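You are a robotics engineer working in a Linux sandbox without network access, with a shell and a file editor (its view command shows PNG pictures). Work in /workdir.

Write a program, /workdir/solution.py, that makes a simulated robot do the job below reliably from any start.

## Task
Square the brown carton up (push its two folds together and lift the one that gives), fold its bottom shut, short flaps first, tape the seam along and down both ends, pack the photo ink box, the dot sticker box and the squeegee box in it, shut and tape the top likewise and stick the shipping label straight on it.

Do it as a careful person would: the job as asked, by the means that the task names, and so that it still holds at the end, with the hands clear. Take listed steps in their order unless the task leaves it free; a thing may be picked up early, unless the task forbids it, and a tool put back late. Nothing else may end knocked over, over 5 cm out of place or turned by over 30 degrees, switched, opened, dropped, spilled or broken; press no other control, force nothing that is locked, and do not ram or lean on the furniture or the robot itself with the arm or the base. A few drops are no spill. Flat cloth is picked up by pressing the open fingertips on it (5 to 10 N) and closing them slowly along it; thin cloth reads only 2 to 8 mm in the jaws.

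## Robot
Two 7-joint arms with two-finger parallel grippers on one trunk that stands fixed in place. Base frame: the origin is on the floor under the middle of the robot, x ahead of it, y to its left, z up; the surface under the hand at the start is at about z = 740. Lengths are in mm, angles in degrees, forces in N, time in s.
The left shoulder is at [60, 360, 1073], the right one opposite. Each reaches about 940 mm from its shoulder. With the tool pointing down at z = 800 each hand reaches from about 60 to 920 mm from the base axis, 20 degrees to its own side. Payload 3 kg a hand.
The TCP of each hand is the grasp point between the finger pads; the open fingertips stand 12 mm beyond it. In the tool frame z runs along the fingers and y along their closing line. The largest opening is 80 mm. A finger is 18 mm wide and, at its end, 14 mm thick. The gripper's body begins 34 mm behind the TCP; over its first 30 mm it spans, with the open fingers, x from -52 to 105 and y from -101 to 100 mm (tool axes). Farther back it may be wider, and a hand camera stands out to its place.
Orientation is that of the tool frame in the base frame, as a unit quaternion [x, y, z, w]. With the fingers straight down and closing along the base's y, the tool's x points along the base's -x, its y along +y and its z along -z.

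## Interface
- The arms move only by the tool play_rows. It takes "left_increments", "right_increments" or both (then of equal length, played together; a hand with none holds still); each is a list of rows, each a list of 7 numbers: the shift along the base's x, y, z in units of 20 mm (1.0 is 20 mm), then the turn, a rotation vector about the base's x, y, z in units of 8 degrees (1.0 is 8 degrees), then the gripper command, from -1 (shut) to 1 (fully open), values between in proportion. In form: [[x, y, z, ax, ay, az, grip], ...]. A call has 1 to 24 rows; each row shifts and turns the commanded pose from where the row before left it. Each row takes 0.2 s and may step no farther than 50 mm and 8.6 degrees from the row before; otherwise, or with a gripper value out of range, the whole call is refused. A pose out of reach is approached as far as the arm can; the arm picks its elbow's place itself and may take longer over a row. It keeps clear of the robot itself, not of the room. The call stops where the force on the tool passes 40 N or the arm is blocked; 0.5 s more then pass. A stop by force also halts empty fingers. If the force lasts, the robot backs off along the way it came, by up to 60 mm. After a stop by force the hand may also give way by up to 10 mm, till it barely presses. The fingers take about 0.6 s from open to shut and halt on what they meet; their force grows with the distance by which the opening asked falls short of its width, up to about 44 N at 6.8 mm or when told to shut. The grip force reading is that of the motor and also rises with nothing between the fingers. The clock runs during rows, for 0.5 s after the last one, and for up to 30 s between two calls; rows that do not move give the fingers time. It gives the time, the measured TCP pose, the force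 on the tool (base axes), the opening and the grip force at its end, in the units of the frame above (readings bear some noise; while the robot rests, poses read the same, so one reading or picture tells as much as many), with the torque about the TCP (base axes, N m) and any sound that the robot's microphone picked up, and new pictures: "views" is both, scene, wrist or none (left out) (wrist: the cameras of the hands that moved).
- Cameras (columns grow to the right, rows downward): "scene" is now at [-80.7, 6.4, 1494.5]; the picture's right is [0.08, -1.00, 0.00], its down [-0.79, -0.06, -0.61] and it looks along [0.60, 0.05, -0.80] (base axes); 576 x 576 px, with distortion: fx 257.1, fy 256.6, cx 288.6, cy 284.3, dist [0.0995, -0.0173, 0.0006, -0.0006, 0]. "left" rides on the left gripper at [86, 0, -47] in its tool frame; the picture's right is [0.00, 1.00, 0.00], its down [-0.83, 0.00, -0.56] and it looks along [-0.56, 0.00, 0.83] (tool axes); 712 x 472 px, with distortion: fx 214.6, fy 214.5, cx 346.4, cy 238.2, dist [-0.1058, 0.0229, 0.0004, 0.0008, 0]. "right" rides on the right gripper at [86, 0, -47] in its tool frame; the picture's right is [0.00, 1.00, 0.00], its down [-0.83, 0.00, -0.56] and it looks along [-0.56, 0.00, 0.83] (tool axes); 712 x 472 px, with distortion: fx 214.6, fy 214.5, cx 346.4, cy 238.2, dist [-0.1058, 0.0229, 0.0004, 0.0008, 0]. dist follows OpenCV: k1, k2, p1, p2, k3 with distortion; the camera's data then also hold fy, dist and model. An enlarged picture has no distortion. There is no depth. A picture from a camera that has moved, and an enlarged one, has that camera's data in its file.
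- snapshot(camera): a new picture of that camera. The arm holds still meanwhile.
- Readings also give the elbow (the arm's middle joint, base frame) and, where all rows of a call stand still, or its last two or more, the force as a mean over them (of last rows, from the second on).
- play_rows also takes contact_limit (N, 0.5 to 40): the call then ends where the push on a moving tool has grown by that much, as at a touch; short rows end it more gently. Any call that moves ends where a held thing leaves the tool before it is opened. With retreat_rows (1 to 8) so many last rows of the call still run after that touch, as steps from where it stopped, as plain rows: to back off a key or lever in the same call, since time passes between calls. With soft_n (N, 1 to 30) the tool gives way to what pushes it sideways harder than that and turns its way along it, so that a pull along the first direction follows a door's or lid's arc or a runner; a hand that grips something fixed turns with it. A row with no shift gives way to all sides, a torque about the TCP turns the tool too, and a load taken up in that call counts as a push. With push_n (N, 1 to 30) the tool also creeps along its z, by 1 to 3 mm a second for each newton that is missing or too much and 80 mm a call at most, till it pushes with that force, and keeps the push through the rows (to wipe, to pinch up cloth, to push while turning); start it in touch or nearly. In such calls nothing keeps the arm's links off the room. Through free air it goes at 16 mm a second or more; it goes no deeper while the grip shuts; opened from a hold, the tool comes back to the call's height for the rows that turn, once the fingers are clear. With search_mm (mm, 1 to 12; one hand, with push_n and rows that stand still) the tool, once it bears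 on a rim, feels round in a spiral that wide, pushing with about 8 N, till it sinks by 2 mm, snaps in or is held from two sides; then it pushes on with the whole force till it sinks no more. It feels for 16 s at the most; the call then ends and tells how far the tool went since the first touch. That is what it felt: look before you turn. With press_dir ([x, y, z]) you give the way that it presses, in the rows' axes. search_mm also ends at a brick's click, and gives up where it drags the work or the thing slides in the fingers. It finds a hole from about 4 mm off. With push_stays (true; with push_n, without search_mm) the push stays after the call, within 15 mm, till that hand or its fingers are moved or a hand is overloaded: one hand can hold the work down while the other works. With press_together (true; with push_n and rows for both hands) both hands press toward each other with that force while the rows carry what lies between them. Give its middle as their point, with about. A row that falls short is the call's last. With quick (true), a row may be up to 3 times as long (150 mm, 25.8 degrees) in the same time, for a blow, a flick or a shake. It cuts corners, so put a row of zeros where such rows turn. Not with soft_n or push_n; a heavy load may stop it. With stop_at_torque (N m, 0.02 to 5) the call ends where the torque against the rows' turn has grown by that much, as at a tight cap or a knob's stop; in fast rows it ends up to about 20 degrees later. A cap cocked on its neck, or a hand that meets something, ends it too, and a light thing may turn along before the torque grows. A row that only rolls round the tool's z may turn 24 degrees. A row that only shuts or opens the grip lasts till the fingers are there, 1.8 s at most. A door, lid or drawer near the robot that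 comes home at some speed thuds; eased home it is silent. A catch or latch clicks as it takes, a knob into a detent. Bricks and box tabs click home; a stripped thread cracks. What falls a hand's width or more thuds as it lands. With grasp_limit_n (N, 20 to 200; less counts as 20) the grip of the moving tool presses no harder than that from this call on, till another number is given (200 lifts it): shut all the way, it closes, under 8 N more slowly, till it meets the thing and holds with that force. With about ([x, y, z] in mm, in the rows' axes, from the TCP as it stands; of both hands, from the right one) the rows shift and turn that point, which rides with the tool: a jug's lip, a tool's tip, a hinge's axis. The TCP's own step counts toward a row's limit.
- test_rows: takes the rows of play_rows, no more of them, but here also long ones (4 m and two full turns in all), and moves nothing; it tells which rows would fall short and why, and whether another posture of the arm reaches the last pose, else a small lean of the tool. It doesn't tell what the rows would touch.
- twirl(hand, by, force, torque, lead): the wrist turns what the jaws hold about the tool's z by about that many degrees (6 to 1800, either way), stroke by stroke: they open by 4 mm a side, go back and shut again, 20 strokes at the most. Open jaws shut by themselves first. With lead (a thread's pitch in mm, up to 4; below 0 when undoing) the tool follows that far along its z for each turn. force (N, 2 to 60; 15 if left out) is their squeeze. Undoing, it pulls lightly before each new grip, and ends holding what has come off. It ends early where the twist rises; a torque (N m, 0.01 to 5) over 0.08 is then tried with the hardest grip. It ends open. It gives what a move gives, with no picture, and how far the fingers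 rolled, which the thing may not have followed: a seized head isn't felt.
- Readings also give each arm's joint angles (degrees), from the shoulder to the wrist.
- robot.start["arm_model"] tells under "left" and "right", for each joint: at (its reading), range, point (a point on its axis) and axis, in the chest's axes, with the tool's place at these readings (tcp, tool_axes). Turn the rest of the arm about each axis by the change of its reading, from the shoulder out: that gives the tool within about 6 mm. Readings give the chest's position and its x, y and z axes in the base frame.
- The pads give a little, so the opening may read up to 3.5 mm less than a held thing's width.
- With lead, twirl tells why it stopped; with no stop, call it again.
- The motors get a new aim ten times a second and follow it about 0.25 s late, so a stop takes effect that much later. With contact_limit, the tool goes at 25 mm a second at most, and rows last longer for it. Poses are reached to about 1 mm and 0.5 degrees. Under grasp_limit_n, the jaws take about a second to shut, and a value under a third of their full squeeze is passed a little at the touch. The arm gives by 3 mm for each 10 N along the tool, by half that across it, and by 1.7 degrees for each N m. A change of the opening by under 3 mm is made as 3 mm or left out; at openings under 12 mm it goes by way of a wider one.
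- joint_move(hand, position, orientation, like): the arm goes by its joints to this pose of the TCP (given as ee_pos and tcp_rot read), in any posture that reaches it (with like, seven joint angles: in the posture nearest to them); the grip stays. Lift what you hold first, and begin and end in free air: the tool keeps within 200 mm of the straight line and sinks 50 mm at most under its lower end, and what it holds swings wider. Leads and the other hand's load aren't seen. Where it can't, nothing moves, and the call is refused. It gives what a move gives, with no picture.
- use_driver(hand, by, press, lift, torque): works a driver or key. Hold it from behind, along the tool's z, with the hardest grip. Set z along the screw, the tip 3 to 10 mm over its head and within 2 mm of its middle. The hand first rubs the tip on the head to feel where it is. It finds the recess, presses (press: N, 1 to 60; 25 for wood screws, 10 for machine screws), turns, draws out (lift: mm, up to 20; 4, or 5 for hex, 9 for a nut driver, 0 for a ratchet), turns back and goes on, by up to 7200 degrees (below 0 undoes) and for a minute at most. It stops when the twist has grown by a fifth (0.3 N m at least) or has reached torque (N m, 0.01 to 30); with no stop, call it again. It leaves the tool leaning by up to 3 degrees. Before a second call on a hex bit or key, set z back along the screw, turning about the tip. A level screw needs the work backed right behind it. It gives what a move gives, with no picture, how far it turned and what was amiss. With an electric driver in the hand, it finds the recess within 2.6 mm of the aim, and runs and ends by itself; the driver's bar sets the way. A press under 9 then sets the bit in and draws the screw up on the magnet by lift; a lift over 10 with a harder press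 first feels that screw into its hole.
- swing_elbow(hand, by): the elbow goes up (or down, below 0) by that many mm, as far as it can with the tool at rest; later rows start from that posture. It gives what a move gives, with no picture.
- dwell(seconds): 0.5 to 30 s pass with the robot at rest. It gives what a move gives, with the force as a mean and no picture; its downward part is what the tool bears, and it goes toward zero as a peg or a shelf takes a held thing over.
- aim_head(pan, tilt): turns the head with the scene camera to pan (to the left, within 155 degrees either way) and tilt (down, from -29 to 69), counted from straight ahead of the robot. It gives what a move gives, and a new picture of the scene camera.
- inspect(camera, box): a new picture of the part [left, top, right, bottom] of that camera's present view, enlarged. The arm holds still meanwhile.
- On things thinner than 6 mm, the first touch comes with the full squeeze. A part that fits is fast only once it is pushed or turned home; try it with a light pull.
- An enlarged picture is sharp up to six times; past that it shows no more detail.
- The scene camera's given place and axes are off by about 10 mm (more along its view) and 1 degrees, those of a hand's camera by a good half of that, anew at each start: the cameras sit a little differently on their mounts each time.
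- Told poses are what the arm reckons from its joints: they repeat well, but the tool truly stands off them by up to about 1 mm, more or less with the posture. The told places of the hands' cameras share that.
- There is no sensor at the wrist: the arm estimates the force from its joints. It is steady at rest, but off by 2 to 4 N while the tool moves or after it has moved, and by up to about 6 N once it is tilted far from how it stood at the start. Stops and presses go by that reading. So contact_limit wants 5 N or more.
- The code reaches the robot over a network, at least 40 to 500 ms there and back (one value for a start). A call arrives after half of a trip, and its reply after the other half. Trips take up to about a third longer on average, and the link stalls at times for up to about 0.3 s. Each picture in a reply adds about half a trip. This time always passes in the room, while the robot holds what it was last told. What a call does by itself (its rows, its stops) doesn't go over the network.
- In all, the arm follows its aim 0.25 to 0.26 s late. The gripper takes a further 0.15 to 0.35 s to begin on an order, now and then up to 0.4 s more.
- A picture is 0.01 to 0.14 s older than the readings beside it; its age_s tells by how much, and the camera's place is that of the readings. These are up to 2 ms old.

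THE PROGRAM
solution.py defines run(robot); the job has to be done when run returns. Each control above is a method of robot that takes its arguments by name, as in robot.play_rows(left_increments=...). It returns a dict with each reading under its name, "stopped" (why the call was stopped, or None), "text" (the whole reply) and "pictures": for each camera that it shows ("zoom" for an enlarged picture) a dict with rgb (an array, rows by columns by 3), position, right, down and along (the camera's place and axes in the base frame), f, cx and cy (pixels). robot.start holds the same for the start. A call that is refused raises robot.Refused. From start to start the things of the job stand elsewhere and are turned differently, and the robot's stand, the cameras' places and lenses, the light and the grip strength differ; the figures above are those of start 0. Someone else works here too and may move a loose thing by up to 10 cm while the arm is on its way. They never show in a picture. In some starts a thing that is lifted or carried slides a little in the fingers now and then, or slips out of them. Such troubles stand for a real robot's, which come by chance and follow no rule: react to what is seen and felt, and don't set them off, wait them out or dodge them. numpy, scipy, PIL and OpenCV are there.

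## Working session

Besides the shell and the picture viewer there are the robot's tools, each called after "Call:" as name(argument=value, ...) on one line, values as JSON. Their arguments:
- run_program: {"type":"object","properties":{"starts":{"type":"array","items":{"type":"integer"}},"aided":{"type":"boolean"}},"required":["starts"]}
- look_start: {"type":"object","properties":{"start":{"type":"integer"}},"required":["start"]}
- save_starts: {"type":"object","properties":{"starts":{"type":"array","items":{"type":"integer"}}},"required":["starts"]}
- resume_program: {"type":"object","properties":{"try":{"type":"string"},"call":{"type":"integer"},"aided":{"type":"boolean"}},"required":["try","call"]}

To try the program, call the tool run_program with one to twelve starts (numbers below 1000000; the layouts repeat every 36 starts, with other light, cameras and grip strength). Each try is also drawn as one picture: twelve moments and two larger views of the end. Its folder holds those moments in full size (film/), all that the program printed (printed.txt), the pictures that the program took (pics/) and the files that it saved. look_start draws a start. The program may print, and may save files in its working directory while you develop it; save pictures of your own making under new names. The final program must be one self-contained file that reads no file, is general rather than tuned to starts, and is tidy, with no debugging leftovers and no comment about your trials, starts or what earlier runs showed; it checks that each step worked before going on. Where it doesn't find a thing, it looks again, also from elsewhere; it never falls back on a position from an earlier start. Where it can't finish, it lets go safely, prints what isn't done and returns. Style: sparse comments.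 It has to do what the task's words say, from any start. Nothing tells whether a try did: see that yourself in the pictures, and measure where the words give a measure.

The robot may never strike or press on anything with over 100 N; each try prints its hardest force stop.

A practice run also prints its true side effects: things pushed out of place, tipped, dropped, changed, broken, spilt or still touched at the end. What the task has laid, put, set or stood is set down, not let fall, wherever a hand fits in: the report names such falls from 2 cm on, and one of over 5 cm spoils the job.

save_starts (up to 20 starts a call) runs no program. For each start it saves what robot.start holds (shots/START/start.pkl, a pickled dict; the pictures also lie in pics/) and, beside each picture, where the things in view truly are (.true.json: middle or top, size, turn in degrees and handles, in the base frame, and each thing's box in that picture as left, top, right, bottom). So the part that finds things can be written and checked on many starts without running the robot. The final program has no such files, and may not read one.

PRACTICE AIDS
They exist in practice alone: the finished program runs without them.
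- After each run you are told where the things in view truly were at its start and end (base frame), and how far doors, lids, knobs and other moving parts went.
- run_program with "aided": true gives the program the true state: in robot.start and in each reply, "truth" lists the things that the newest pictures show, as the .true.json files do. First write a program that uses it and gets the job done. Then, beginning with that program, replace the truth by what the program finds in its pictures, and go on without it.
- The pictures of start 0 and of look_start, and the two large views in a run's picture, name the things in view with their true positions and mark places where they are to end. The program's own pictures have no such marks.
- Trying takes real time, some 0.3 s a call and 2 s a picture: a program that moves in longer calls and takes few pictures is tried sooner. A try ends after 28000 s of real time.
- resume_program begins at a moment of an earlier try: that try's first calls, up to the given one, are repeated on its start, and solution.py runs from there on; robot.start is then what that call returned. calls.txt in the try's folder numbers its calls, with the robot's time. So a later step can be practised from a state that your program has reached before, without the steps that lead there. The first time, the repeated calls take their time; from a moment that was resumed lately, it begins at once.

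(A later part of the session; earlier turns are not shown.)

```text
truly, parts that move: brown carton back bottom flap turns from 90 (shut) to 0 (open) degrees: 0 at the start, -1.9 to 90.3 on the way, 90 at the end; brown carton left top flap turns from 90 (shut) to 0 (open) degrees: 0 at the start, -122.1 to 126.3 on the way, 89.9 at the end; brown carton front bottom flap turns from 90 (shut) to 0 (open) degrees: -0 at the start, -2.8 to 90.3 on the way, 90 at the end; brown carton front top flap turns from 90 (shut) to 0 (open) degrees: -0 at the start, -121.5 to 90.3 on the way, 90.2 at the end; brown carton left bottom flap turns from 90 (shut) to 0 (open) degrees: 0 at the start, -3.2 to 124.9 on the way, 89.7 at the end; brown carton back wall turns from 90 (shut) to 0 (open) degrees: 178 at the start, 46.1 to 178 on the way, 92.6 at the end; brown carton left wall turns from 90 (shut) to 0 (open) degrees: 2 at the start, 2 to 133.9 on the way, 87.4 at the end; light switch rocker turns from -7 (shut) to 7 (open) degrees: 7 at the start, 7 to 7 on the way, 7 at the end
The carton is packed, taped and labelled.

start 295: the program ran to its end; ended at 849 s after 485 calls; force stops 0; side effects: none; picture: runs/084_start295/film.png
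truly, at the start (base frame, mm): brown carton middle [483.0, -106.0, 742.0], turned -40.0 degrees; photo ink box middle [365.0, -7.0, 761.0], turned -144.0 degrees; brown carton inside top [454.0, -140.0, 818.0], turned -40.0 degrees; dot sticker box middle [433.0, 83.0, 759.0], turned -111.0 degrees; squeegee box middle [760.0, 4.0, 752.0], turned -94.0 degrees; shipping label middle [543.0, 139.0, 815.0], turned -43.0 degrees; label feeder middle [561.0, 158.0, 777.0], turned -43.0 degrees; brown carton back bottom flap middle [541.0, -270.0, 751.0], turned to 0.0 degrees (shut 90.0, open 0.0); brown carton left top flap middle [514.0, -21.0, 748.0], turned to 0.0 degrees (shut 90.0, open 0.0); brown carton back wall middle [598.0, -202.0, 751.0], turned to 178.0 degrees (shut 90.0, open 0.0); brown carton front top flap middle [540.0, -37.0, 742.0], turned to 0.0 degrees (shut 90.0, open 0.0); brown carton left wall middle [460.0, -86.0, 748.0], turned to 2.0 degrees (shut 90.0, open 0.0); brown carton back top flap middle [655.0, -134.0, 751.0], turned to 0.0 degrees (shut 90.0, open 0.0); brown carton front bottom flap middle [426.0, -174.0, 742.0], turned to 0.0 degrees (shut 90.0, open 0.0); brown carton left bottom flap middle [405.0, -151.0, 748.0], turned to 0.0 degrees (shut 90.0, open 0.0); carton leaflet middle [878.0, 145.0, 873.0], turned -46.0 degrees
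truly, at the end (base frame, mm): brown carton middle [632.0, -107.0, 792.0], turned -64.0 degrees; shipping label middle [534.0, -164.0, 845.0], turned -154.0 degrees; door lever middle [609.0, 625.0, 1021.0], turned to -0.0 degrees (shut 0.0, open 40.0); brown carton right top flap middle [593.0, -206.0, 839.0], turned to 89.9 degrees (shut 90.0, open 0.0); brown carton right wall middle [612.0, -239.0, 792.0], turned to 87.4 degrees (shut 90.0, open 0.0); brown carton back top flap middle [531.0, -164.0, 843.0], turned to 90.2 degrees (shut 90.0, open 0.0); brown carton back wall middle [497.0, -181.0, 792.0], turned to 92.6 degrees (shut 90.0, open 0.0)
truly, parts that move: brown carton back bottom flap turns from 90 (shut) to 0 (open) degrees: 0 at the start, -1.8 to 90.3 on the way, 90 at the end; brown carton left top flap turns from 90 (shut) to 0 (open) degrees: 0 at the start, -121.4 to 123.8 on the way, 89.9 at the end; brown carton back wall turns from 90 (shut) to 0 (open) degrees: 178 at the start, 46.2 to 178 on the way, 92.6 at the end; brown carton front top flap turns from 90 (shut) to 0 (open) degrees: 0 at the start, -121.2 to 90.3 on the way, 90.2 at the end; brown carton left wall turns from 90 (shut) to 0 (open) degrees: 2 at the start, 2 to 133.8 on the way, 87.4 at the end; brown carton back top flap turns from 90 (shut) to 0 (open) degrees: 0 at the start, -115.8 to 90.3 on the way, 90.2 at the end; brown carton front bottom flap turns from 90 (shut) to 0 (open) degrees: 0 at the start, -3.7 to 90.3 on the way, 90 at the end; brown carton left bottom flap turns from 90 (shut) to 0 (open) degrees: 0 at the start, -3.4 to 124.1 on the way, 89.7 at the end
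The carton is packed, taped and labelled.

start 297: the program ran to its end; ended at 430 s after 255 calls; force stops 0; side effects: none; picture: runs/084_start297/film.png
truly, at the start (base frame, mm): brown carton middle [657.0, -140.0, 742.0], turned -48.0 degrees; photo ink box middle [499.0, -35.0, 761.0], turned -75.0 degrees; brown carton inside top [623.0, -169.0, 818.0], turned -48.0 degrees; dot sticker box middle [592.0, 29.0, 759.0], turned 93.0 degrees; squeegee box middle [781.0, 81.0, 752.0], turned 50.0 degrees; shipping label middle [646.0, 117.0, 815.0], turned -41.0 degrees; label feeder middle [663.0, 137.0, 777.0], turned -41.0 degrees; brown carton left bottom flap middle [573.0, -174.0, 748.0], turned to 0.0 degrees (shut 90.0, open 0.0); brown carton front bottom flap middle [590.0, -199.0, 742.0], turned to 0.0 degrees (shut 90.0, open 0.0); brown carton left wall middle [637.0, -117.0, 748.0], turned to 2.0 degrees (shut 90.0, open 0.0); brown carton back bottom flap middle [690.0, -311.0, 751.0], turned to 0.0 degrees (shut 90.0, open 0.0); brown carton left top flap middle [700.0, -61.0, 748.0], turned to 0.0 degrees (shut 90.0, open 0.0); brown carton front top flap middle [723.0, -81.0, 742.0], turned to 0.0 degrees (shut 90.0, open 0.0); brown carton back wall middle [756.0, -252.0, 751.0], turned to 178.0 degrees (shut 90.0, open 0.0); brown carton back top flap middle [823.0, -193.0, 751.0], turned to 0.0 degrees (shut 90.0, open 0.0)
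truly, at the end (base frame, mm): brown carton middle [614.0, -156.0, 742.0], turned -51.0 degrees; photo ink box middle [587.0, 23.0, 761.0], turned -91.0 degrees; brown carton inside top [580.0, -184.0, 818.0], turned -51.0 degrees; dot sticker box middle [449.0, 13.0, 759.0], turned 8.0 degrees; squeegee box middle [790.0, -7.0, 752.0], turned 49.0 degrees; shipping label middle [646.0, 117.0, 815.0], turned -41.0 degrees; brown carton back bottom flap middle [640.0, -328.0, 751.0], turned to 0.0 degrees (shut 90.0, open 0.0); door lever middle [750.0, 625.0, 1021.0], turned to -0.0 degrees (shut 0.0, open 40.0); brown carton front bottom flap middle [546.0, -212.0, 742.0], turned to 0.2 degrees (shut 90.0, open 0.0)
truly, parts that move: brown carton left bottom flap turns from 90 (shut) to 0 (open) degrees: 0 at the start, 0 to 0 on the way, 0 at the end; brown carton front bottom flap turns from 90 (shut) to 0 (open) degrees: 0 at the start, 0 to 0.2 on the way, 0.2 at the end; brown carton left wall turns from 90 (shut) to 0 (open) degrees: 2 at the start, 2 to 2 on the way, 2 at the end; brown carton back bottom flap turns from 90 (shut) to 0 (open) degrees: 0 at the start, 0 to 0 on the way, 0 at the end; brown carton left top flap turns from 90 (shut) to 0 (open) degrees: 0 at the start, 0 to 0 on the way, 0 at the end; brown carton front top flap turns from 90 (shut) to 0 (open) degrees: 0 at the start, 0 to 0.1 on the way, 0.1 at the end; brown carton back wall turns from 90 (shut) to 0 (open) degrees: 178 at the start, 178 to 178 on the way, 178 at the end; brown carton back top flap turns from 90 (shut) to 0 (open) degrees: 0 at the start, 0 to 0 on the way, 0 at the end
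Trying to square the carton up: something is in the way of the fingers
Trying to square the carton up: the photo ink box is hemmed in
Trying to square the carton up: the photo ink box is hemmed in
Trying to square the carton up: the photo ink box is hemmed in
Trying to square the carton up: the photo ink box is hemmed in
Not done: square the carton up; shut and tape the bottom; turn the carton over; pack the photo ink box; pack the dot sticker box; pack the squeegee box; shut and tape the top; stick the label on; put the tape gun back

start 298: the program ran to its end; ended at 873 s after 538 calls; force stops 0; side effects: none; picture: runs/084_start298/film.png
truly, at the start (base frame, mm): brown carton middle [589.0, -86.0, 742.0], turned -34.0 degrees; photo ink box middle [396.0, 7.0, 761.0], turned -3.0 degrees; brown carton inside top [564.0, -123.0, 818.0], turned -34.0 degrees; dot sticker box middle [491.0, 92.0, 759.0], turned -148.0 degrees; squeegee box middle [697.0, 97.0, 752.0], turned -144.0 degrees; shipping label middle [625.0, 223.0, 815.0], turned -39.0 degrees; brown carton left bottom flap middle [517.0, -140.0, 748.0], turned to 0.0 degrees (shut 90.0, open 0.0); brown carton front bottom flap middle [540.0, -160.0, 742.0], turned to 0.0 degrees (shut 90.0, open 0.0); brown carton back bottom flap middle [665.0, -243.0, 751.0], turned to 0.0 degrees (shut 90.0, open 0.0); brown carton left wall middle [564.0, -69.0, 748.0], turned to 2.0 degrees (shut 90.0, open 0.0); brown carton back wall middle [714.0, -169.0, 751.0], turned to 178.0 degrees (shut 90.0, open 0.0); label feeder middle [642.0, 243.0, 777.0], turned -39.0 degrees; brown carton left top flap middle [611.0, 1.0, 748.0], turned to 0.0 degrees (shut 90.0, open 0.0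); brown carton front top flap middle [638.0, -12.0, 742.0], turned to 0.0 degrees (shut 90.0, open 0.0); brown carton back top flap middle [763.0, -95.0, 751.0], turned to 0.0 degrees (shut 90.0, open 0.0); red tape gun middle [910.0, -304.0, 769.0], turned 50.0 degrees
truly, at the end (base frame, mm): brown carton middle [664.0, -65.0, 792.0], turned -58.0 degrees; shipping label middle [571.0, -127.0, 845.0], turned -148.0 degrees; door lever middle [644.0, 660.0, 1021.0], turned to -0.0 degrees (shut 0.0, open 40.0); brown carton right top flap middle [636.0, -168.0, 839.0], turned to 89.9 degrees (shut 90.0, open 0.0)
truly, parts that move: brown carton left bottom flap turns from 90 (shut) to 0 (open) degrees: 0 at the start, -3.9 to 122.9 on the way, 89.7 at the end; brown carton front bottom flap turns from 90 (shut) to 0 (open) degrees: 0 at the start, -4.2 to 90.3 on the way, 90 at the end; brown carton back bottom flap turns from 90 (shut) to 0 (open) degrees: 0 at the start, -1.8 to 90.3 on the way, 90 at the end; brown carton left wall turns from 90 (shut) to 0 (open) degrees: 2 at the start, 2 to 133.5 on the way, 87.4 at the end; brown carton back wall turns from 90 (shut) to 0 (open) degrees: 178 at the start, 46.5 to 178 on the way, 92.6 at the end; brown carton left top flap turns from 90 (shut) to 0 (open) degrees: 0 at the start, -120.7 to 127.9 on the way, 89.9 at the end; brown carton front top flap turns from 90 (shut) to 0 (open) degrees: 0 at the start, -122.7 to 90.3 on the way, 90.2 at the end; brown carton back top flap turns from 90 (shut) to 0 (open) degrees: 0 at the start, -117.4 to 90.3 on the way, 90.2 at the end
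The carton is packed, taped and labelled.

start 299: the program ran to its end; ended at 915 s after 518 calls; force stops 0; side effects: none; picture: runs/084_start299/film.png
truly, at the start (base frame, mm): brown carton middle [556.0, -262.0, 742.0], turned -35.0 degrees; photo ink box middle [376.0, -172.0, 761.0], turned 101.0 degrees; brown carton inside top [531.0, -298.0, 818.0], turned -35.0 degrees; dot sticker box middle [457.0, -87.0, 759.0], turned 86.0 degrees; squeegee box middle [833.0, -196.0, 752.0], turned 113.0 degrees; shipping label middle [545.0, 13.0, 815.0], turned -54.0 degrees; label feeder middle [566.0, 28.0, 777.0], turned -54.0 degrees; brown carton left bottom flap middle [483.0, -314.0, 748.0], turned to 0.0 degrees (shut 90.0, open 0.0); brown carton front bottom flap middle [505.0, -334.0, 742.0], turned to 0.0 degrees (shut 90.0, open 0.0); brown carton back bottom flap middle [627.0, -421.0, 751.0], turned to 0.0 degrees (shut 90.0, open 0.0); brown carton left wall middle [532.0, -245.0, 748.0], turned to 2.0 degrees (shut 90.0, open 0.0); brown carton back wall middle [679.0, -349.0, 751.0], turned to 178.0 degrees (shut 90.0, open 0.0); brown carton left top flap middle [581.0, -175.0, 748.0], turned to 0.0 degrees (shut 90.0, open 0.0); brown carton front top flap middle [608.0, -189.0, 742.0], turned to 0.0 degrees (shut 90.0, open 0.0); brown carton back top flap middle [730.0, -276.0, 751.0], turned to 0.0 degrees (shut 90.0, open 0.0)
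truly, at the end (base frame, mm): brown carton middle [604.0, -203.0, 792.0], turned -64.0 degrees; shipping label middle [505.0, -258.0, 845.0], turned -154.0 degrees; door lever middle [644.0, 519.0, 1021.0], turned to -0.0 degrees (shut 0.0, open 40.0); brown carton right top flap middle [565.0, -302.0, 839.0], turned to 89.9 degrees (shut 90.0, open 0.0); brown carton back top flap middle [503.0, -259.0, 843.0], turned to 90.2 degrees (shut 90.0, open 0.0); brown carton right wall middle [582.0, -336.0, 792.0], turned to 87.4 degrees (shut 90.0, open 0.0); brown carton back wall middle [468.0, -275.0, 792.0], turned to 92.6 degrees (shut 90.0, open 0.0); door middle [440.0, 723.0, 999.0], turned to 0.0 degrees (shut 0.0, open 100.0); brown carton front top flap middle [570.0, -220.0, 843.0], turned to 90.2 degrees (shut 90.0, open 0.0); brown carton left top flap middle [508.0, -177.0, 839.0], turned to 89.9 degrees (shut 90.0, open 0.0)
truly, parts that move: brown carton left bottom flap turns from 90 (shut) to 0 (open) degrees: 0 at the start, -3.4 to 121.2 on the way, 89.7 at the end; brown carton front bottom flap turns from 90 (shut) to 0 (open) degrees: 0 at the start, -2 to 90.3 on the way, 90 at the end; brown carton back bottom flap turns from 90 (shut) to 0 (open) degrees: 0 at the start, -1.8 to 90.3 on the way, 90 at the end; brown carton left wall turns from 90 (shut) to 0 (open) degrees: 2 at the start, 2 to 133.4 on the way, 87.4 at the end; brown carton back wall turns from 90 (shut) to 0 (open) degrees: 178 at the start, 46.5 to 178 on the way, 92.6 at the end; brown carton left top flap turns from 90 (shut) to 0 (open) degrees: 0 at the start, -121 to 127.5 on the way, 89.9 at the end; brown carton front top flap turns from 90 (shut) to 0 (open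) degrees: 0 at the start, -120.8 to 90.3 on the way, 90.2 at the end; brown carton back top flap turns from 90 (shut) to 0 (open) degrees: 0 at the start, -116.7 to 90.3 on the way, 90.2 at the end
The carton is packed, taped and labelled.

start 300: the program ran to its end; ended at 918 s after 575 calls; force stops 0; side effects: none; picture: runs/084_start300/film.png
truly, at the start (base frame, mm): brown carton middle [642.0, -204.0, 742.0], turned -61.0 degrees; photo ink box middle [452.0, -116.0, 761.0], turned 68.0 degrees; brown carton inside top [603.0, -225.0, 819.0], turned -61.0 degrees; dot sticker box middle [507.0, -3.0, 759.0], turned -69.0 degrees; squeegee box middle [777.0, -19.0, 752.0], turned -43.0 degrees; shipping label middle [610.0, 59.0, 815.0], turned -53.0 degrees; label feeder middle [631.0, 74.0, 777.0], turned -53.0 degrees; brown carton left bottom flap middle [553.0, -218.0, 748.0], turned to 0.0 degrees (shut 90.0, open 0.0); brown carton front bottom flap middle [564.0, -246.0, 742.0], turned to -0.0 degrees (shut 90.0, open 0.0); brown carton back bottom flap middle [636.0, -378.0, 751.0], turned to 0.0 degrees (shut 90.0, open 0.0); brown carton left wall middle [628.0, -177.0, 748.0], turned to 2.0 degrees (shut 90.0, open 0.0); brown carton back wall middle [714.0, -335.0, 751.0], turned to 178.0 degrees (shut 90.0, open 0.0); brown carton left top flap middle [703.0, -137.0, 748.0], turned to 0.0 degrees (shut 90.0, open 0.0); brown carton front top flap middle [720.0, -161.0, 742.0], turned to -0.0 degrees (shut 90.0, open 0.0); brown carton back top flap middle [792.0, -293.0, 751.0], turned to 0.0 degrees (shut 90.0, open 0.0); door lever middle [679.0, 554.0, 1021.0], turned to -0.0 degrees (shut 0.0, open 40.0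)
truly, at the end (base frame, mm): brown carton middle [676.0, -156.0, 792.0], turned -60.0 degrees; shipping label middle [582.0, -216.0, 845.0], turned -150.0 degrees; door lever middle [679.0, 554.0, 1021.0], turned to -0.0 degrees (shut 0.0, open 40.0); brown carton right top flap middle [644.0, -258.0, 839.0], turned to 89.9 degrees (shut 90.0, open 0.0); brown carton back top flap middle [579.0, -219.0, 843.0], turned to 90.2 degrees (shut 90.0, open 0.0); brown carton back wall middle [546.0, -238.0, 792.0], turned to 92.6 degrees (shut 90.0, open 0.0); brown carton right wall middle [664.0, -290.0, 792.0], turned to 87.4 degrees (shut 90.0, open 0.0); door middle [475.0, 758.0, 999.0], turned to 0.0 degrees (shut 0.0, open 100.0); brown carton front top flap middle [643.0, -175.0, 843.0], turned to 90.2 degrees (shut 90.0, open 0.0)
truly, parts that move: brown carton left bottom flap turns from 90 (shut) to 0 (open) degrees: 0 at the start, -3.5 to 122.9 on the way, 89.7 at the end; brown carton front bottom flap turns from 90 (shut) to 0 (open) degrees: -0 at the start, -2.8 to 90.3 on the way, 90 at the end; brown carton back bottom flap turns from 90 (shut) to 0 (open) degrees: 0 at the start, -1.8 to 90.3 on the way, 90 at the end; brown carton left wall turns from 90 (shut) to 0 (open) degrees: 2 at the start, 2 to 133.7 on the way, 87.4 at the end; brown carton back wall turns from 90 (shut) to 0 (open) degrees: 178 at the start, 46.3 to 178 on the way, 92.6 at the end; brown carton left top flap turns from 90 (shut) to 0 (open) degrees: 0 at the start, -120 to 125.4 on the way, 89.9 at the end; brown carton front top flap turns from 90 (shut) to 0 (open) degrees: -0 at the start, -120.9 to 90.3 on the way, 90.2 at the end; brown carton back top flap turns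 from 90 (shut) to 0 (open) degrees: 0 at the start, -118.1 to 90.3 on the way, 90.2 at the end
The carton is packed, taped and labelled.

start 301: the program ran to its end; ended at 898 s after 524 calls; force stops 0; side effects: none; picture: runs/084_start301/film.png
truly, at the start (base frame, mm): brown carton middle [574.0, -197.0, 742.0], turned -32.0 degrees; photo ink box middle [353.0, -72.0, 761.0], turned -25.0 degrees; brown carton inside top [550.0, -235.0, 818.0], turned -32.0 degrees; dot sticker box middle [478.0, 19.0, 759.0], turned 85.0 degrees; squeegee box middle [673.0, -3.0, 752.0], turned -132.0 degrees; shipping label middle [556.0, 93.0, 815.0], turned -32.0 degrees; brown carton left bottom flap middle [503.0, -253.0, 748.0], turned to 0.0 degrees (shut 90.0, open 0.0); brown carton front bottom flap middle [527.0, -272.0, 742.0], turned to 0.0 degrees (shut 90.0, open 0.0); brown carton back bottom flap middle [654.0, -351.0, 751.0], turned to 0.0 degrees (shut 90.0, open 0.0); brown carton left wall middle [548.0, -181.0, 748.0], turned to 2.0 degrees (shut 90.0, open 0.0); label feeder middle [570.0, 115.0, 777.0], turned -32.0 degrees; brown carton back wall middle [701.0, -276.0, 751.0], turned to 178.0 degrees (shut 90.0, open 0.0); brown carton left top flap middle [593.0, -109.0, 748.0], turned to 0.0 degrees (shut 90.0, open 0.0); brown carton front top flap middle [621.0, -121.0, 742.0], turned to 0.0 degrees (shut 90.0, open 0.0); brown carton back top flap middle [748.0, -200.0, 751.0], turned to 0.0 degrees (shut 90.0, open 0.0); door lever middle [609.0, 554.0, 1021.0], turned to -0.0 degrees (shut 0.0, open 40.0)
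truly, at the end (base frame, mm): brown carton middle [635.0, -180.0, 792.0], turned -68.0 degrees; shipping label middle [533.0, -230.0, 845.0], turned -157.0 degrees; door lever middle [609.0, 554.0, 1021.0], turned to -0.0 degrees (shut 0.0, open 40.0); brown carton right top flap middle [590.0, -276.0, 839.0], turned to 89.9 degrees (shut 90.0, open 0.0); brown carton right wall middle [606.0, -311.0, 792.0], turned to 87.4 degrees (shut 90.0, open 0.0); brown carton back top flap middle [531.0, -230.0, 843.0], turned to 90.3 degrees (shut 90.0, open 0.0); brown carton back wall middle [496.0, -244.0, 792.0], turned to 92.6 degrees (shut 90.0, open 0.0); door middle [404.0, 758.0, 999.0], turned to 0.0 degrees (shut 0.0, open 100.0); brown carton front top flap middle [600.0, -194.0, 843.0], turned to 90.2 degrees (shut 90.0, open 0.0); brown carton left top flap middle [541.0, -148.0, 839.0], turned to 89.9 degrees (shut 90.0, open 0.0)
truly, parts that move: brown carton left bottom flap turns from 90 (shut) to 0 (open) degrees: 0 at the start, -4 to 122.9 on the way, 89.7 at the end; brown carton front bottom flap turns from 90 (shut) to 0 (open) degrees: 0 at the start, -3 to 90.3 on the way, 90 at the end; brown carton back bottom flap turns from 90 (shut) to 0 (open) degrees: 0 at the start, -1.8 to 90.3 on the way, 90 at the end; brown carton left wall turns from 90 (shut) to 0 (open) degrees: 2 at the start, 2 to 133.7 on the way, 87.4 at the end; brown carton back wall turns from 90 (shut) to 0 (open) degrees: 178 at the start, 46.3 to 178 on the way, 92.6 at the end; brown carton left top flap turns from 90 (shut) to 0 (open) degrees: 0 at the start, -121.2 to 126.2 on the way, 89.9 at the end; brown carton front top flap turns from 90 (shut) to 0 (open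) degrees: 0 at the start, -121.2 to 90.3 on the way, 90.2 at the end; brown carton back top flap turns from 90 (shut) to 0 (open) degrees: 0 at the start, -116.9 to 90.3 on the way, 90.3 at the end
Trying to square the carton up: the dot sticker box has moved
The carton is packed, taped and labelled.

start 303: the program ran to its end; ended at 838 s after 476 calls; force stops 0; side effects: none; picture: runs/084_start303/film.png
truly, at the start (base frame, mm): brown carton middle [549.0, -109.0, 742.0], turned -39.0 degrees; photo ink box middle [365.0, -23.0, 761.0], turned 148.0 degrees; brown carton inside top [520.0, -143.0, 818.0], turned -39.0 degrees; dot sticker box middle [438.0, 81.0, 759.0], turned -99.0 degrees; squeegee box middle [769.0, -6.0, 752.0], turned 4.0 degrees; shipping label middle [585.0, 189.0, 815.0], turned -45.0 degrees; label feeder middle [603.0, 207.0, 777.0], turned -45.0 degrees; brown carton left bottom flap middle [472.0, -155.0, 748.0], turned to 0.0 degrees (shut 90.0, open 0.0); brown carton front bottom flap middle [492.0, -177.0, 742.0], turned to 0.0 degrees (shut 90.0, open 0.0); brown carton back bottom flap middle [609.0, -272.0, 751.0], turned to 0.0 degrees (shut 90.0, open 0.0); brown carton left top flap middle [579.0, -24.0, 748.0], turned to 0.0 degrees (shut 90.0, open 0.0); brown carton front top flap middle [605.0, -40.0, 742.0], turned to 0.0 degrees (shut 90.0, open 0.0); brown carton left wall middle [525.0, -90.0, 748.0], turned to 2.0 degrees (shut 90.0, open 0.0); brown carton back wall middle [665.0, -203.0, 751.0], turned to 178.0 degrees (shut 90.0, open 0.0); brown carton back top flap middle [721.0, -135.0, 751.0], turned to 0.0 degrees (shut 90.0, open 0.0)
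truly, at the end (base frame, mm): brown carton middle [635.0, -105.0, 792.0], turned -63.0 degrees; shipping label middle [539.0, -163.0, 845.0], turned -153.0 degrees; door lever middle [609.0, 625.0, 1021.0], turned to -0.0 degrees (shut 0.0, open 40.0); brown carton right top flap middle [598.0, -205.0, 839.0], turned to 89.9 degrees (shut 90.0, open 0.0); brown carton right wall middle [617.0, -238.0, 792.0], turned to 87.4 degrees (shut 90.0, open 0.0); brown carton back top flap middle [535.0, -164.0, 843.0], turned to 90.2 degrees (shut 90.0, open 0.0); brown carton back wall middle [501.0, -181.0, 792.0], turned to 92.6 degrees (shut 90.0, open 0.0)
truly, parts that move: brown carton left bottom flap turns from 90 (shut) to 0 (open) degrees: 0 at the start, -2 to 123.9 on the way, 89.7 at the end; brown carton front bottom flap turns from 90 (shut) to 0 (open) degrees: 0 at the start, -3.1 to 90.3 on the way, 90 at the end; brown carton back bottom flap turns from 90 (shut) to 0 (open) degrees: 0 at the start, -1.9 to 90.3 on the way, 90 at the end; brown carton left top flap turns from 90 (shut) to 0 (open) degrees: 0 at the start, -122.1 to 126.9 on the way, 89.9 at the end; brown carton front top flap turns from 90 (shut) to 0 (open) degrees: 0 at the start, -121 to 90.3 on the way, 90.2 at the end; brown carton left wall turns from 90 (shut) to 0 (open) degrees: 2 at the start, 2 to 133.5 on the way, 87.4 at the end; brown carton back wall turns from 90 (shut) to 0 (open) degrees: 178 at the start, 46.5 to 178 on the way, 92.6 at the end; brown carton back top flap turns from 90 (shut) to 0 (open) degrees: 0 at the start, -117.9 to 90.3 on the way, 90.2 at the end
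The carton is packed, taped and labelled.

start 304: the program ran to its end; ended at 907 s after 588 calls; force stops 0; side effects: none; picture: runs/084_start304/film.png
truly, at the start (base frame, mm): brown carton middle [550.0, -135.0, 742.0], turned -32.0 degrees; photo ink box middle [315.0, 33.0, 761.0], turned 52.0 degrees; brown carton inside top [526.0, -173.0, 818.0], turned -32.0 degrees; dot sticker box middle [417.0, 12.0, 759.0], turned 106.0 degrees; squeegee box middle [743.0, -14.0, 752.0], turned 22.0 degrees; shipping label middle [502.0, 124.0, 815.0], turned -65.0 degrees; label feeder middle [526.0, 136.0, 777.0], turned -65.0 degrees; brown carton front bottom flap middle [503.0, -211.0, 742.0], turned to 0.0 degrees (shut 90.0, open 0.0); brown carton left bottom flap middle [479.0, -191.0, 748.0], turned to 0.0 degrees (shut 90.0, open 0.0); brown carton back bottom flap middle [630.0, -290.0, 751.0], turned to 0.0 degrees (shut 90.0, open 0.0); brown carton left wall middle [525.0, -119.0, 748.0], turned to 2.0 degrees (shut 90.0, open 0.0); brown carton back wall middle [677.0, -215.0, 751.0], turned to 178.0 degrees (shut 90.0, open 0.0); brown carton left top flap middle [570.0, -47.0, 748.0], turned to 0.0 degrees (shut 90.0, open 0.0); brown carton front top flap middle [597.0, -60.0, 742.0], turned to 0.0 degrees (shut 90.0, open 0.0); brown carton back top flap middle [724.0, -140.0, 751.0], turned to 0.0 degrees (shut 90.0, open 0.0); carton leaflet middle [858.0, 117.0, 873.0], turned -43.0 degrees
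truly, at the end (base frame, mm): brown carton middle [632.0, -129.0, 792.0], turned -65.0 degrees; shipping label middle [534.0, -181.0, 845.0], turned -155.0 degrees; door lever middle [609.0, 625.0, 1021.0], turned to -0.0 degrees (shut 0.0, open 40.0); brown carton right top flap middle [591.0, -228.0, 839.0], turned to 90.0 degrees (shut 90.0, open 0.0); brown carton right wall middle [609.0, -262.0, 792.0], turned to 87.4 degrees (shut 90.0, open 0.0); brown carton back top flap middle [530.0, -184.0, 843.0], turned to 90.3 degrees (shut 90.0, open 0.0); brown carton back wall middle [495.0, -200.0, 792.0], turned to 92.6 degrees (shut 90.0, open 0.0); brown carton front top flap middle [597.0, -145.0, 843.0], turned to 90.2 degrees (shut 90.0, open 0.0)
truly, parts that move: brown carton front bottom flap turns from 90 (shut) to 0 (open) degrees: 0 at the start, -2.8 to 90.3 on the way, 90 at the end; brown carton left bottom flap turns from 90 (shut) to 0 (open) degrees: 0 at the start, -3.9 to 123.6 on the way, 89.7 at the end; brown carton back bottom flap turns from 90 (shut) to 0 (open) degrees: 0 at the start, -1.9 to 90.3 on the way, 90 at the end; brown carton left wall turns from 90 (shut) to 0 (open) degrees: 2 at the start, 2 to 133.5 on the way, 87.4 at the end; brown carton back wall turns from 90 (shut) to 0 (open) degrees: 178 at the start, 46.5 to 178 on the way, 92.6 at the end; brown carton left top flap turns from 90 (shut) to 0 (open) degrees: 0 at the start, -123.3 to 126.3 on the way, 90 at the end; brown carton front top flap turns from 90 (shut) to 0 (open) degrees: 0 at the start, -119.7 to 90.3 on the way, 90.2 at the end; brown carton back top flap turns from 90 (shut) to 0 (open) degrees: 0 at the start, -119.3 to 90.3 on the way, 90.3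 at the end
Trying to shut and tape the bottom: stopped in row 5 (right hand): the held thing left the tool; the commanded pose is now the measured one
The carton is packed, taped and labelled.
```

```bash
cd /workdir; ls runs | grep 084; wc -l solution.py; cp solution.py /workdir/solution_084.py; ls runs/084_start297; cat runs/084_start297/printed.txt
```

```text
084_start291
084_start292
084_start293
084_start294
084_start295
084_start297
084_start298
084_start299
084_start300
084_start301
084_start303
084_start304
2428 solution.py
calls.txt
film
film.png
pics
printed.txt
solution.py
Trying to square the carton up: something is in the way of the fingers
Trying to square the carton up: the photo ink box is hemmed in
Trying to square the carton up: the photo ink box is hemmed in
Trying to square the carton up: the photo ink box is hemmed in
Trying to square the carton up: the photo ink box is hemmed in
Not done: square the carton up; shut and tape the bottom; turn the carton over; pack the photo ink box; pack the dot sticker box; pack the squeegee box; shut and tape the top; stick the label on; put the tape gun back
```

View /workdir/runs/084_start297/film.png

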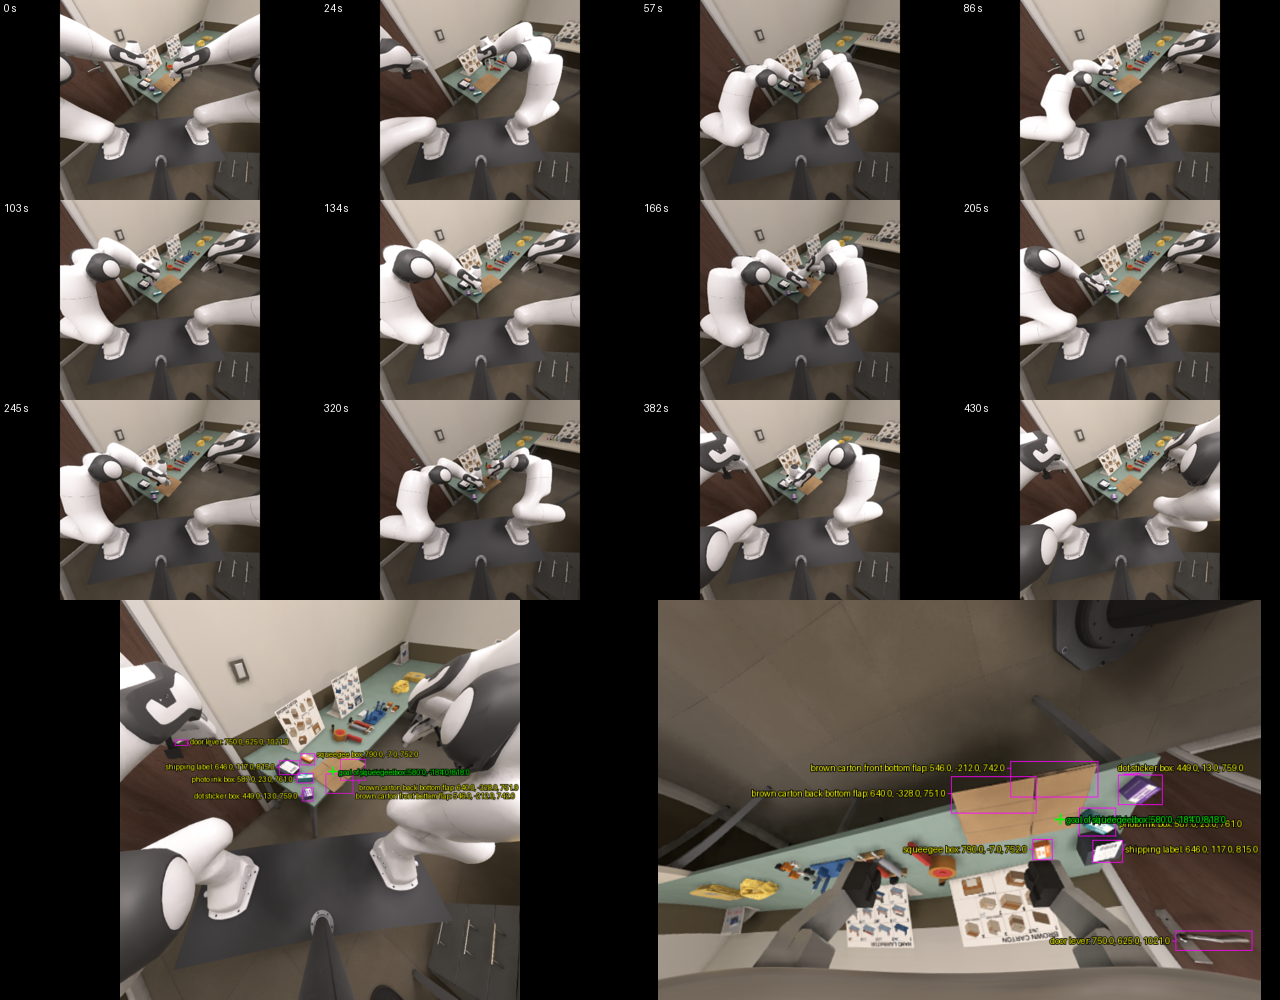

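```bash
cd /workdir; cat src/60_pack.py
```

```text
    # --- Turning and packing ---
    def flip(self):
        """Clamps the carton by its ends and turns it over onto the packing place."""
        k=self.carton; bot=self.bot; goal=self.goal=self.packing_place()
        def yaw(): return k.yaw+(k.skew-90)/2
        def before(squeeze): return clamp_hands(k.middle+Z*100,yaw(),0,46,squeeze)
        def after(squeeze,z=0): return clamp_hands(goal.middle+Z*(85+z),goal.yaw,180,-36,squeeze)
        def carry(mid,mid_yaw,way):
            steps=[clamp_hands(k.middle+(mid-k.middle)*x*x+Z*(100+110*x),yaw()+(mid_yaw-yaw())*x,0,46-10*x,6) for x in ease(10)]
            steps+=[clamp_hands(mid+Z*210,mid_yaw,way*180*x,36-66*x,6) for x in ease(27)]
            return steps+[clamp_hands(goal.middle+(mid-goal.middle)*x*x+Z*(94+116*x),goal.yaw+(mid_yaw-goal.yaw)*x,180,6*x-36,6) for x in 1-ease(11)]
        def path(how): return [before(-20),before(0)]+carry(*how)[::3]+[after(0),after(-40,120)]
        mids=[(k.middle+goal.middle)/2+vec(x,0,0) for x in (0,-50)]
        ways=[(mid,self.outward(mid)+a,way) for a,way in ((-37,1),(-25,1),(-50,1),(-37,-1),(-25,-1),(-12,1),(-12,-1)) for mid in mids]
        how=bot.best(((path(how),how) for how in ways),self.ceiling)[1]
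        self.hover(k,lambda:path(how))
        bot.go(before(0),step=10); bot.go(before(6),step=3); bot.play(carry(*how))
        bot.go(after(4),step=3); bot.go(after(-5),step=5); bot.go(after(-30,30)); bot.go(after(-40,120))
        self.carton=goal; self.look(goal)

    def flare(self):
        """Bends all four top flaps outward, opposite ones together, so that a hand gets down to the floor."""
        k=self.carton; bot=self.bot
        for long in (0,1):
            def hands(*args): return flare_hands(k,long,*args)
            pair=slice(2*long,2*long+2)
            if k.flaps[pair].max()<-45: continue
            self.hover(k,lambda:[hands(-8,40),hands(-8),hands(60),hands(118),hands(43,100)])
            bot.go(hands(-8),step=25)
            bot.play([hands(a) for a in 126*ease(14)-8]); bot.play([hands(a) for a in 118-75*ease(7)]); bot.go(hands(43,100))
            k.flaps[pair]=-62
            if long: bot.go(dict(left=shifted(bot.aim['left'],k.left*150+Z*30)))
        bot.ready([dict(left=ASIDE['left'])],self.ceiling); self.look(k)
        expect(k.flaps.max()<-45,'a top flap still stands')

    def slide(self,goal):
        """Clamps the carton by its ends and slides it to that place."""
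        k=self.carton; bot=self.bot; self.goal=goal; height,*how=(70,180,-46) if k.stance=='upright' else (100,0,46)
        def hands(x,squeeze,z=0): return clamp_hands(k.middle+(goal.middle-k.middle)*x+Z*(height+z),k.yaw+k.skew-90+(goal.yaw-k.yaw)*x,*how,squeeze)
        self.hover(k,lambda:[hands(0,-20),hands(0,0),hands(1,0),hands(1,-30,130)])
        bot.go(hands(0,0),step=10); bot.go(hands(0,4),step=3); bot.go(hands(1,4),step=20); bot.go(hands(1,-5),step=5); bot.go(hands(1,-30,130))
        k.middle,k.yaw=goal.middle,goal.yaw; self.look(k)

    def way_out(self,grasp,things,away):
        """The slant of the way out of a grasp that has the most room, and that room."""
        ways=[]; floor=hand_points(grasp)[-len(PALM):,2].min()-TABLE
        for slant in (0*Z,unit(away)*0.6,-grasp[1][:,2]*(1,1,0)):
            gap=clearance([lifted(grasp,slant,z) for z in (0,22,50,85,120)],things)
            ways.append((min(gap,floor,12),slant))
            if gap>=12 or gap<0 and clearance([grasp],things)<0: break
        return max(ways,key=lambda way:way[0])
    def grasps(self,h,block,hows,k,things,room=4,spare=10):
        """(room, how, way out) for those ways of taking a box that fit, given as (turn, tilt, offset, roll, camera low)."""
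        found=[]; things=things+k.plates()+self.bot.room
        for how in hows:
            grasp=block_hand(block,*how); reach=self.bot.arm[h].spare(grasp)
            if reach>spare:
                gap,out=self.way_out(grasp,things,block.middle-k.middle)
                if gap>room: found.append((gap+min(reach,25)/2-how[1]/20-abs(how[2])/10-abs(how[3])/3,how,out))
        found.sort(key=lambda x:-x[0]); tried=max(self.troubles-1,0)%max(len(found),1)
        return found[tried:]+found[:tried]
    def packing_grasps(self,block,k,things,*margins):
        turns=range(0,360,90 if block.size[0]<65 else 180)
        return self.grasps('right',block,[(a,tilt,offset,0,False) for a in turns for tilt,offset in ((14,5),(22,12))],k,things,*margins)
    def moving_grasps(self,block,things):
        hows=list(itertools.product((0,180),(0,15,30,42),(0,-20,20) if block.size[0]>65 else (0,),(0,-10,10),(False,True)))
        return sorted([(*grasp,h) for h in HANDS for grasp in self.grasps(h,block,hows,self.carton,things)],key=lambda x:-x[0])
    def pick(self,h,block,how,out,onward):
        def path():
            grasp=block_hand(block,*how)
            return [{h:pose} for pose in (lifted(grasp,out,70),lifted(grasp,out,26),grasp,lifted(grasp,out,22,0),lifted(grasp,out,110,0))]
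        bot=self.bot; moved=f'the {block.name} has moved'
        bot.approach(path()+onward,self.ceiling); expect(self.look(block),moved)
        bot.go(path()[0]); expect(self.look(block),moved); steps=path()
        bot.go(steps[1]); self.close_in(steps[2]); bot.grip(h,0)
        expect(abs(bot.width(h)-block.size[1 if squared(how[0])%180==0 else 0])<6,f'the {block.name} is not in the fingers')
        self.held=h,shifted(steps[2][h],0,0)
        for step in steps[3+(not out.any()):]: bot.go(step,step=30)
    def set_down(self,h,pose,slack=18):
        bot=self.bot; bot.go({h:shifted(pose,Z*(slack+17))},step=30); bot.go({h:shifted(pose,-Z*2)},step=10,contact_limit=7)
        expect(bot.pose(h)[0][2]-pose[0][2]<slack,'something is in the way of the box')
        bot.grip(h,min(80,bot.width(h)+14)); self.held=None; bot.go({h:shifted(bot.aim[h],Z*60)},step=20)

    def spots(self,block,k):
        """Places near a box from which it can be packed into this carton, clear of the work on the carton."""
        things=self.others(block); feet=np.vstack([c.outline() for c in (k,self.carton,self.taping_place('upright'))])
        places=[self.place(along,back) for along in range(50,531,20) for back in range(60,421,20)]
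        for middle,angle in itertools.product(sorted(places,key=lambda p:norm(p-block.middle)),(90,65,115)):
            there=block.like(middle=middle,yaw=k.yaw+angle)
            if there.box().distance(feet).min()<42 or room(there.outline(),things)<30: continue
            if self.packing_grasps(there,k,things,10,28): yield there
    def restage(self,block,k):
        """Brings a box to a place from which it can be packed, with either hand."""
        bot=self.bot; things=self.others(block); grasps=self.moving_grasps(block,things)
        spots=list(itertools.islice(self.spots(block,k),0,24,4)) if grasps else []; things+=self.carton.plates()+bot.room
        def choices():
            for (_,how,out,h),there,half_turn in itertools.product(grasps[:10],spots,(0,180)):
                put=shifted(block_hand(there,squared(how[0])+half_turn,how[1],how[2],0,how[4]),0,0); grasp=block_hand(block,*how)
                onward=[{h:p} for p in (bot.raised(h,grasp,self.ceiling),bot.raised(h,put,self.ceiling),put)]
                if bot.arm[h].spare(put)>10 and clearance([shifted(put,Z*z,80) for z in (0,50,100)],things)>5:
                    yield [{**ASIDE,h:lifted(grasp,out,70)},{h:grasp}]+onward,(h,how,out,onward,there)
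        plan,choice=bot.best(itertools.islice(choices(),24),self.ceiling)
        if not plan or plan.score<3:
            touches=[block.middle+Z*block.size[2]+heading(block.yaw)*x*(block.size[0]/2-18) for x in (0,-1,1)]
            return self.tow(block,touches,self.place(330,230),90)
        h,how,out,onward,there=choice; bot.ready([{OTHER[h]:ASIDE[OTHER[h]]}],self.ceiling); self.pick(h,block,how,out,onward)
        bot.go({h:shifted(onward[0][h],0,0)}); bot.go(onward[1],step=35); self.set_down(h,onward[2][h]); bot.go({h:shifted(onward[1][h],0,80)})
        block.middle,block.yaw=there.middle,there.yaw; self.look(block)
    def tidy(self):
        """While the carton is still flat, moves those boxes that could not be packed from where they lie."""
        for _ in range(7):
            k=self.packing_place().like(flaps=vec(*[-62]*4))
            awkward=[b for b in map(self.blocks.get,ITEMS) if not self.packing_grasps(b,k,self.others(b),6,16)]
            if not awkward: return
            self.restage(awkward[-1],k)

    def pack(self,name):
        """The ink box goes to the left end, tipped so that the hand stays in the middle; the others are stacked beside it."""
        k=self.carton; bot=self.bot; block=self.blocks[name]
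        along,roll,base=(60,24,2*CARD) if name=='photo ink box' else (0,0,CARD+self.packed.get('dot sticker box',0))
        def put(how):
            width,height=block.size[1:]; tipped=turn(k.far,roll); R=tipped@lean(k.far,how[1],False)
            middle=k.middle+k.left*along+Z*(base+width/2*sin(roll)+height/2*cos(roll))
            return middle+tipped@(Z*(height/2-14)+k.far*how[2])-12*R[:,2],R,0
        def choices():
            grasps=self.packing_grasps(block,k,self.others(block))
            for through,(_,how,out) in itertools.product((True,False),grasps):
                grasp=block_hand(block,*how); onward=right_only([shifted(lifted(grasp,out,110,0),Z*60),shifted(put(how),Z*170),put(how)]*through)
                yield right_only([lifted(grasp,out,70),grasp])+onward,(how,out,onward)
        for moves in range(3):
            bot.ready([dict(left=ASIDE['left'])],self.ceiling); self.look(block)
            plan,choice=bot.best(choices(),self.ceiling)
            if plan and plan.score>3 and (moves or self.troubles<3): break
            self.restage(block,k)
        else: raise Trouble(f'the {name} is out of reach')
        how=choice[0]; self.pick('right',block,*choice)
        bot.approach(right_only([shifted(put(how),Z*170),put(how)]),self.ceiling+10); self.look(k)
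        bot.go(dict(right=shifted(put(how),Z*150))); self.set_down('right',put(how),98-base-block.size[2])
        bot.go(dict(right=shifted(put(how),Z*170,80)))
        expect(self.shows_inside(name,[self.eye.snapshot('right')]),f'the {name} does not show in the carton')
        self.packed[name]=self.blocks.pop(name).size[2]
    def shows_inside(self,name,views):
        rim=np.array([self.carton.at(along,across) for along in (-100,100) for across in (-70,70)])
        return self.carton.stance=='upright' and any(area_within(view,PAINT[name],rim)>100 for view in views)
```

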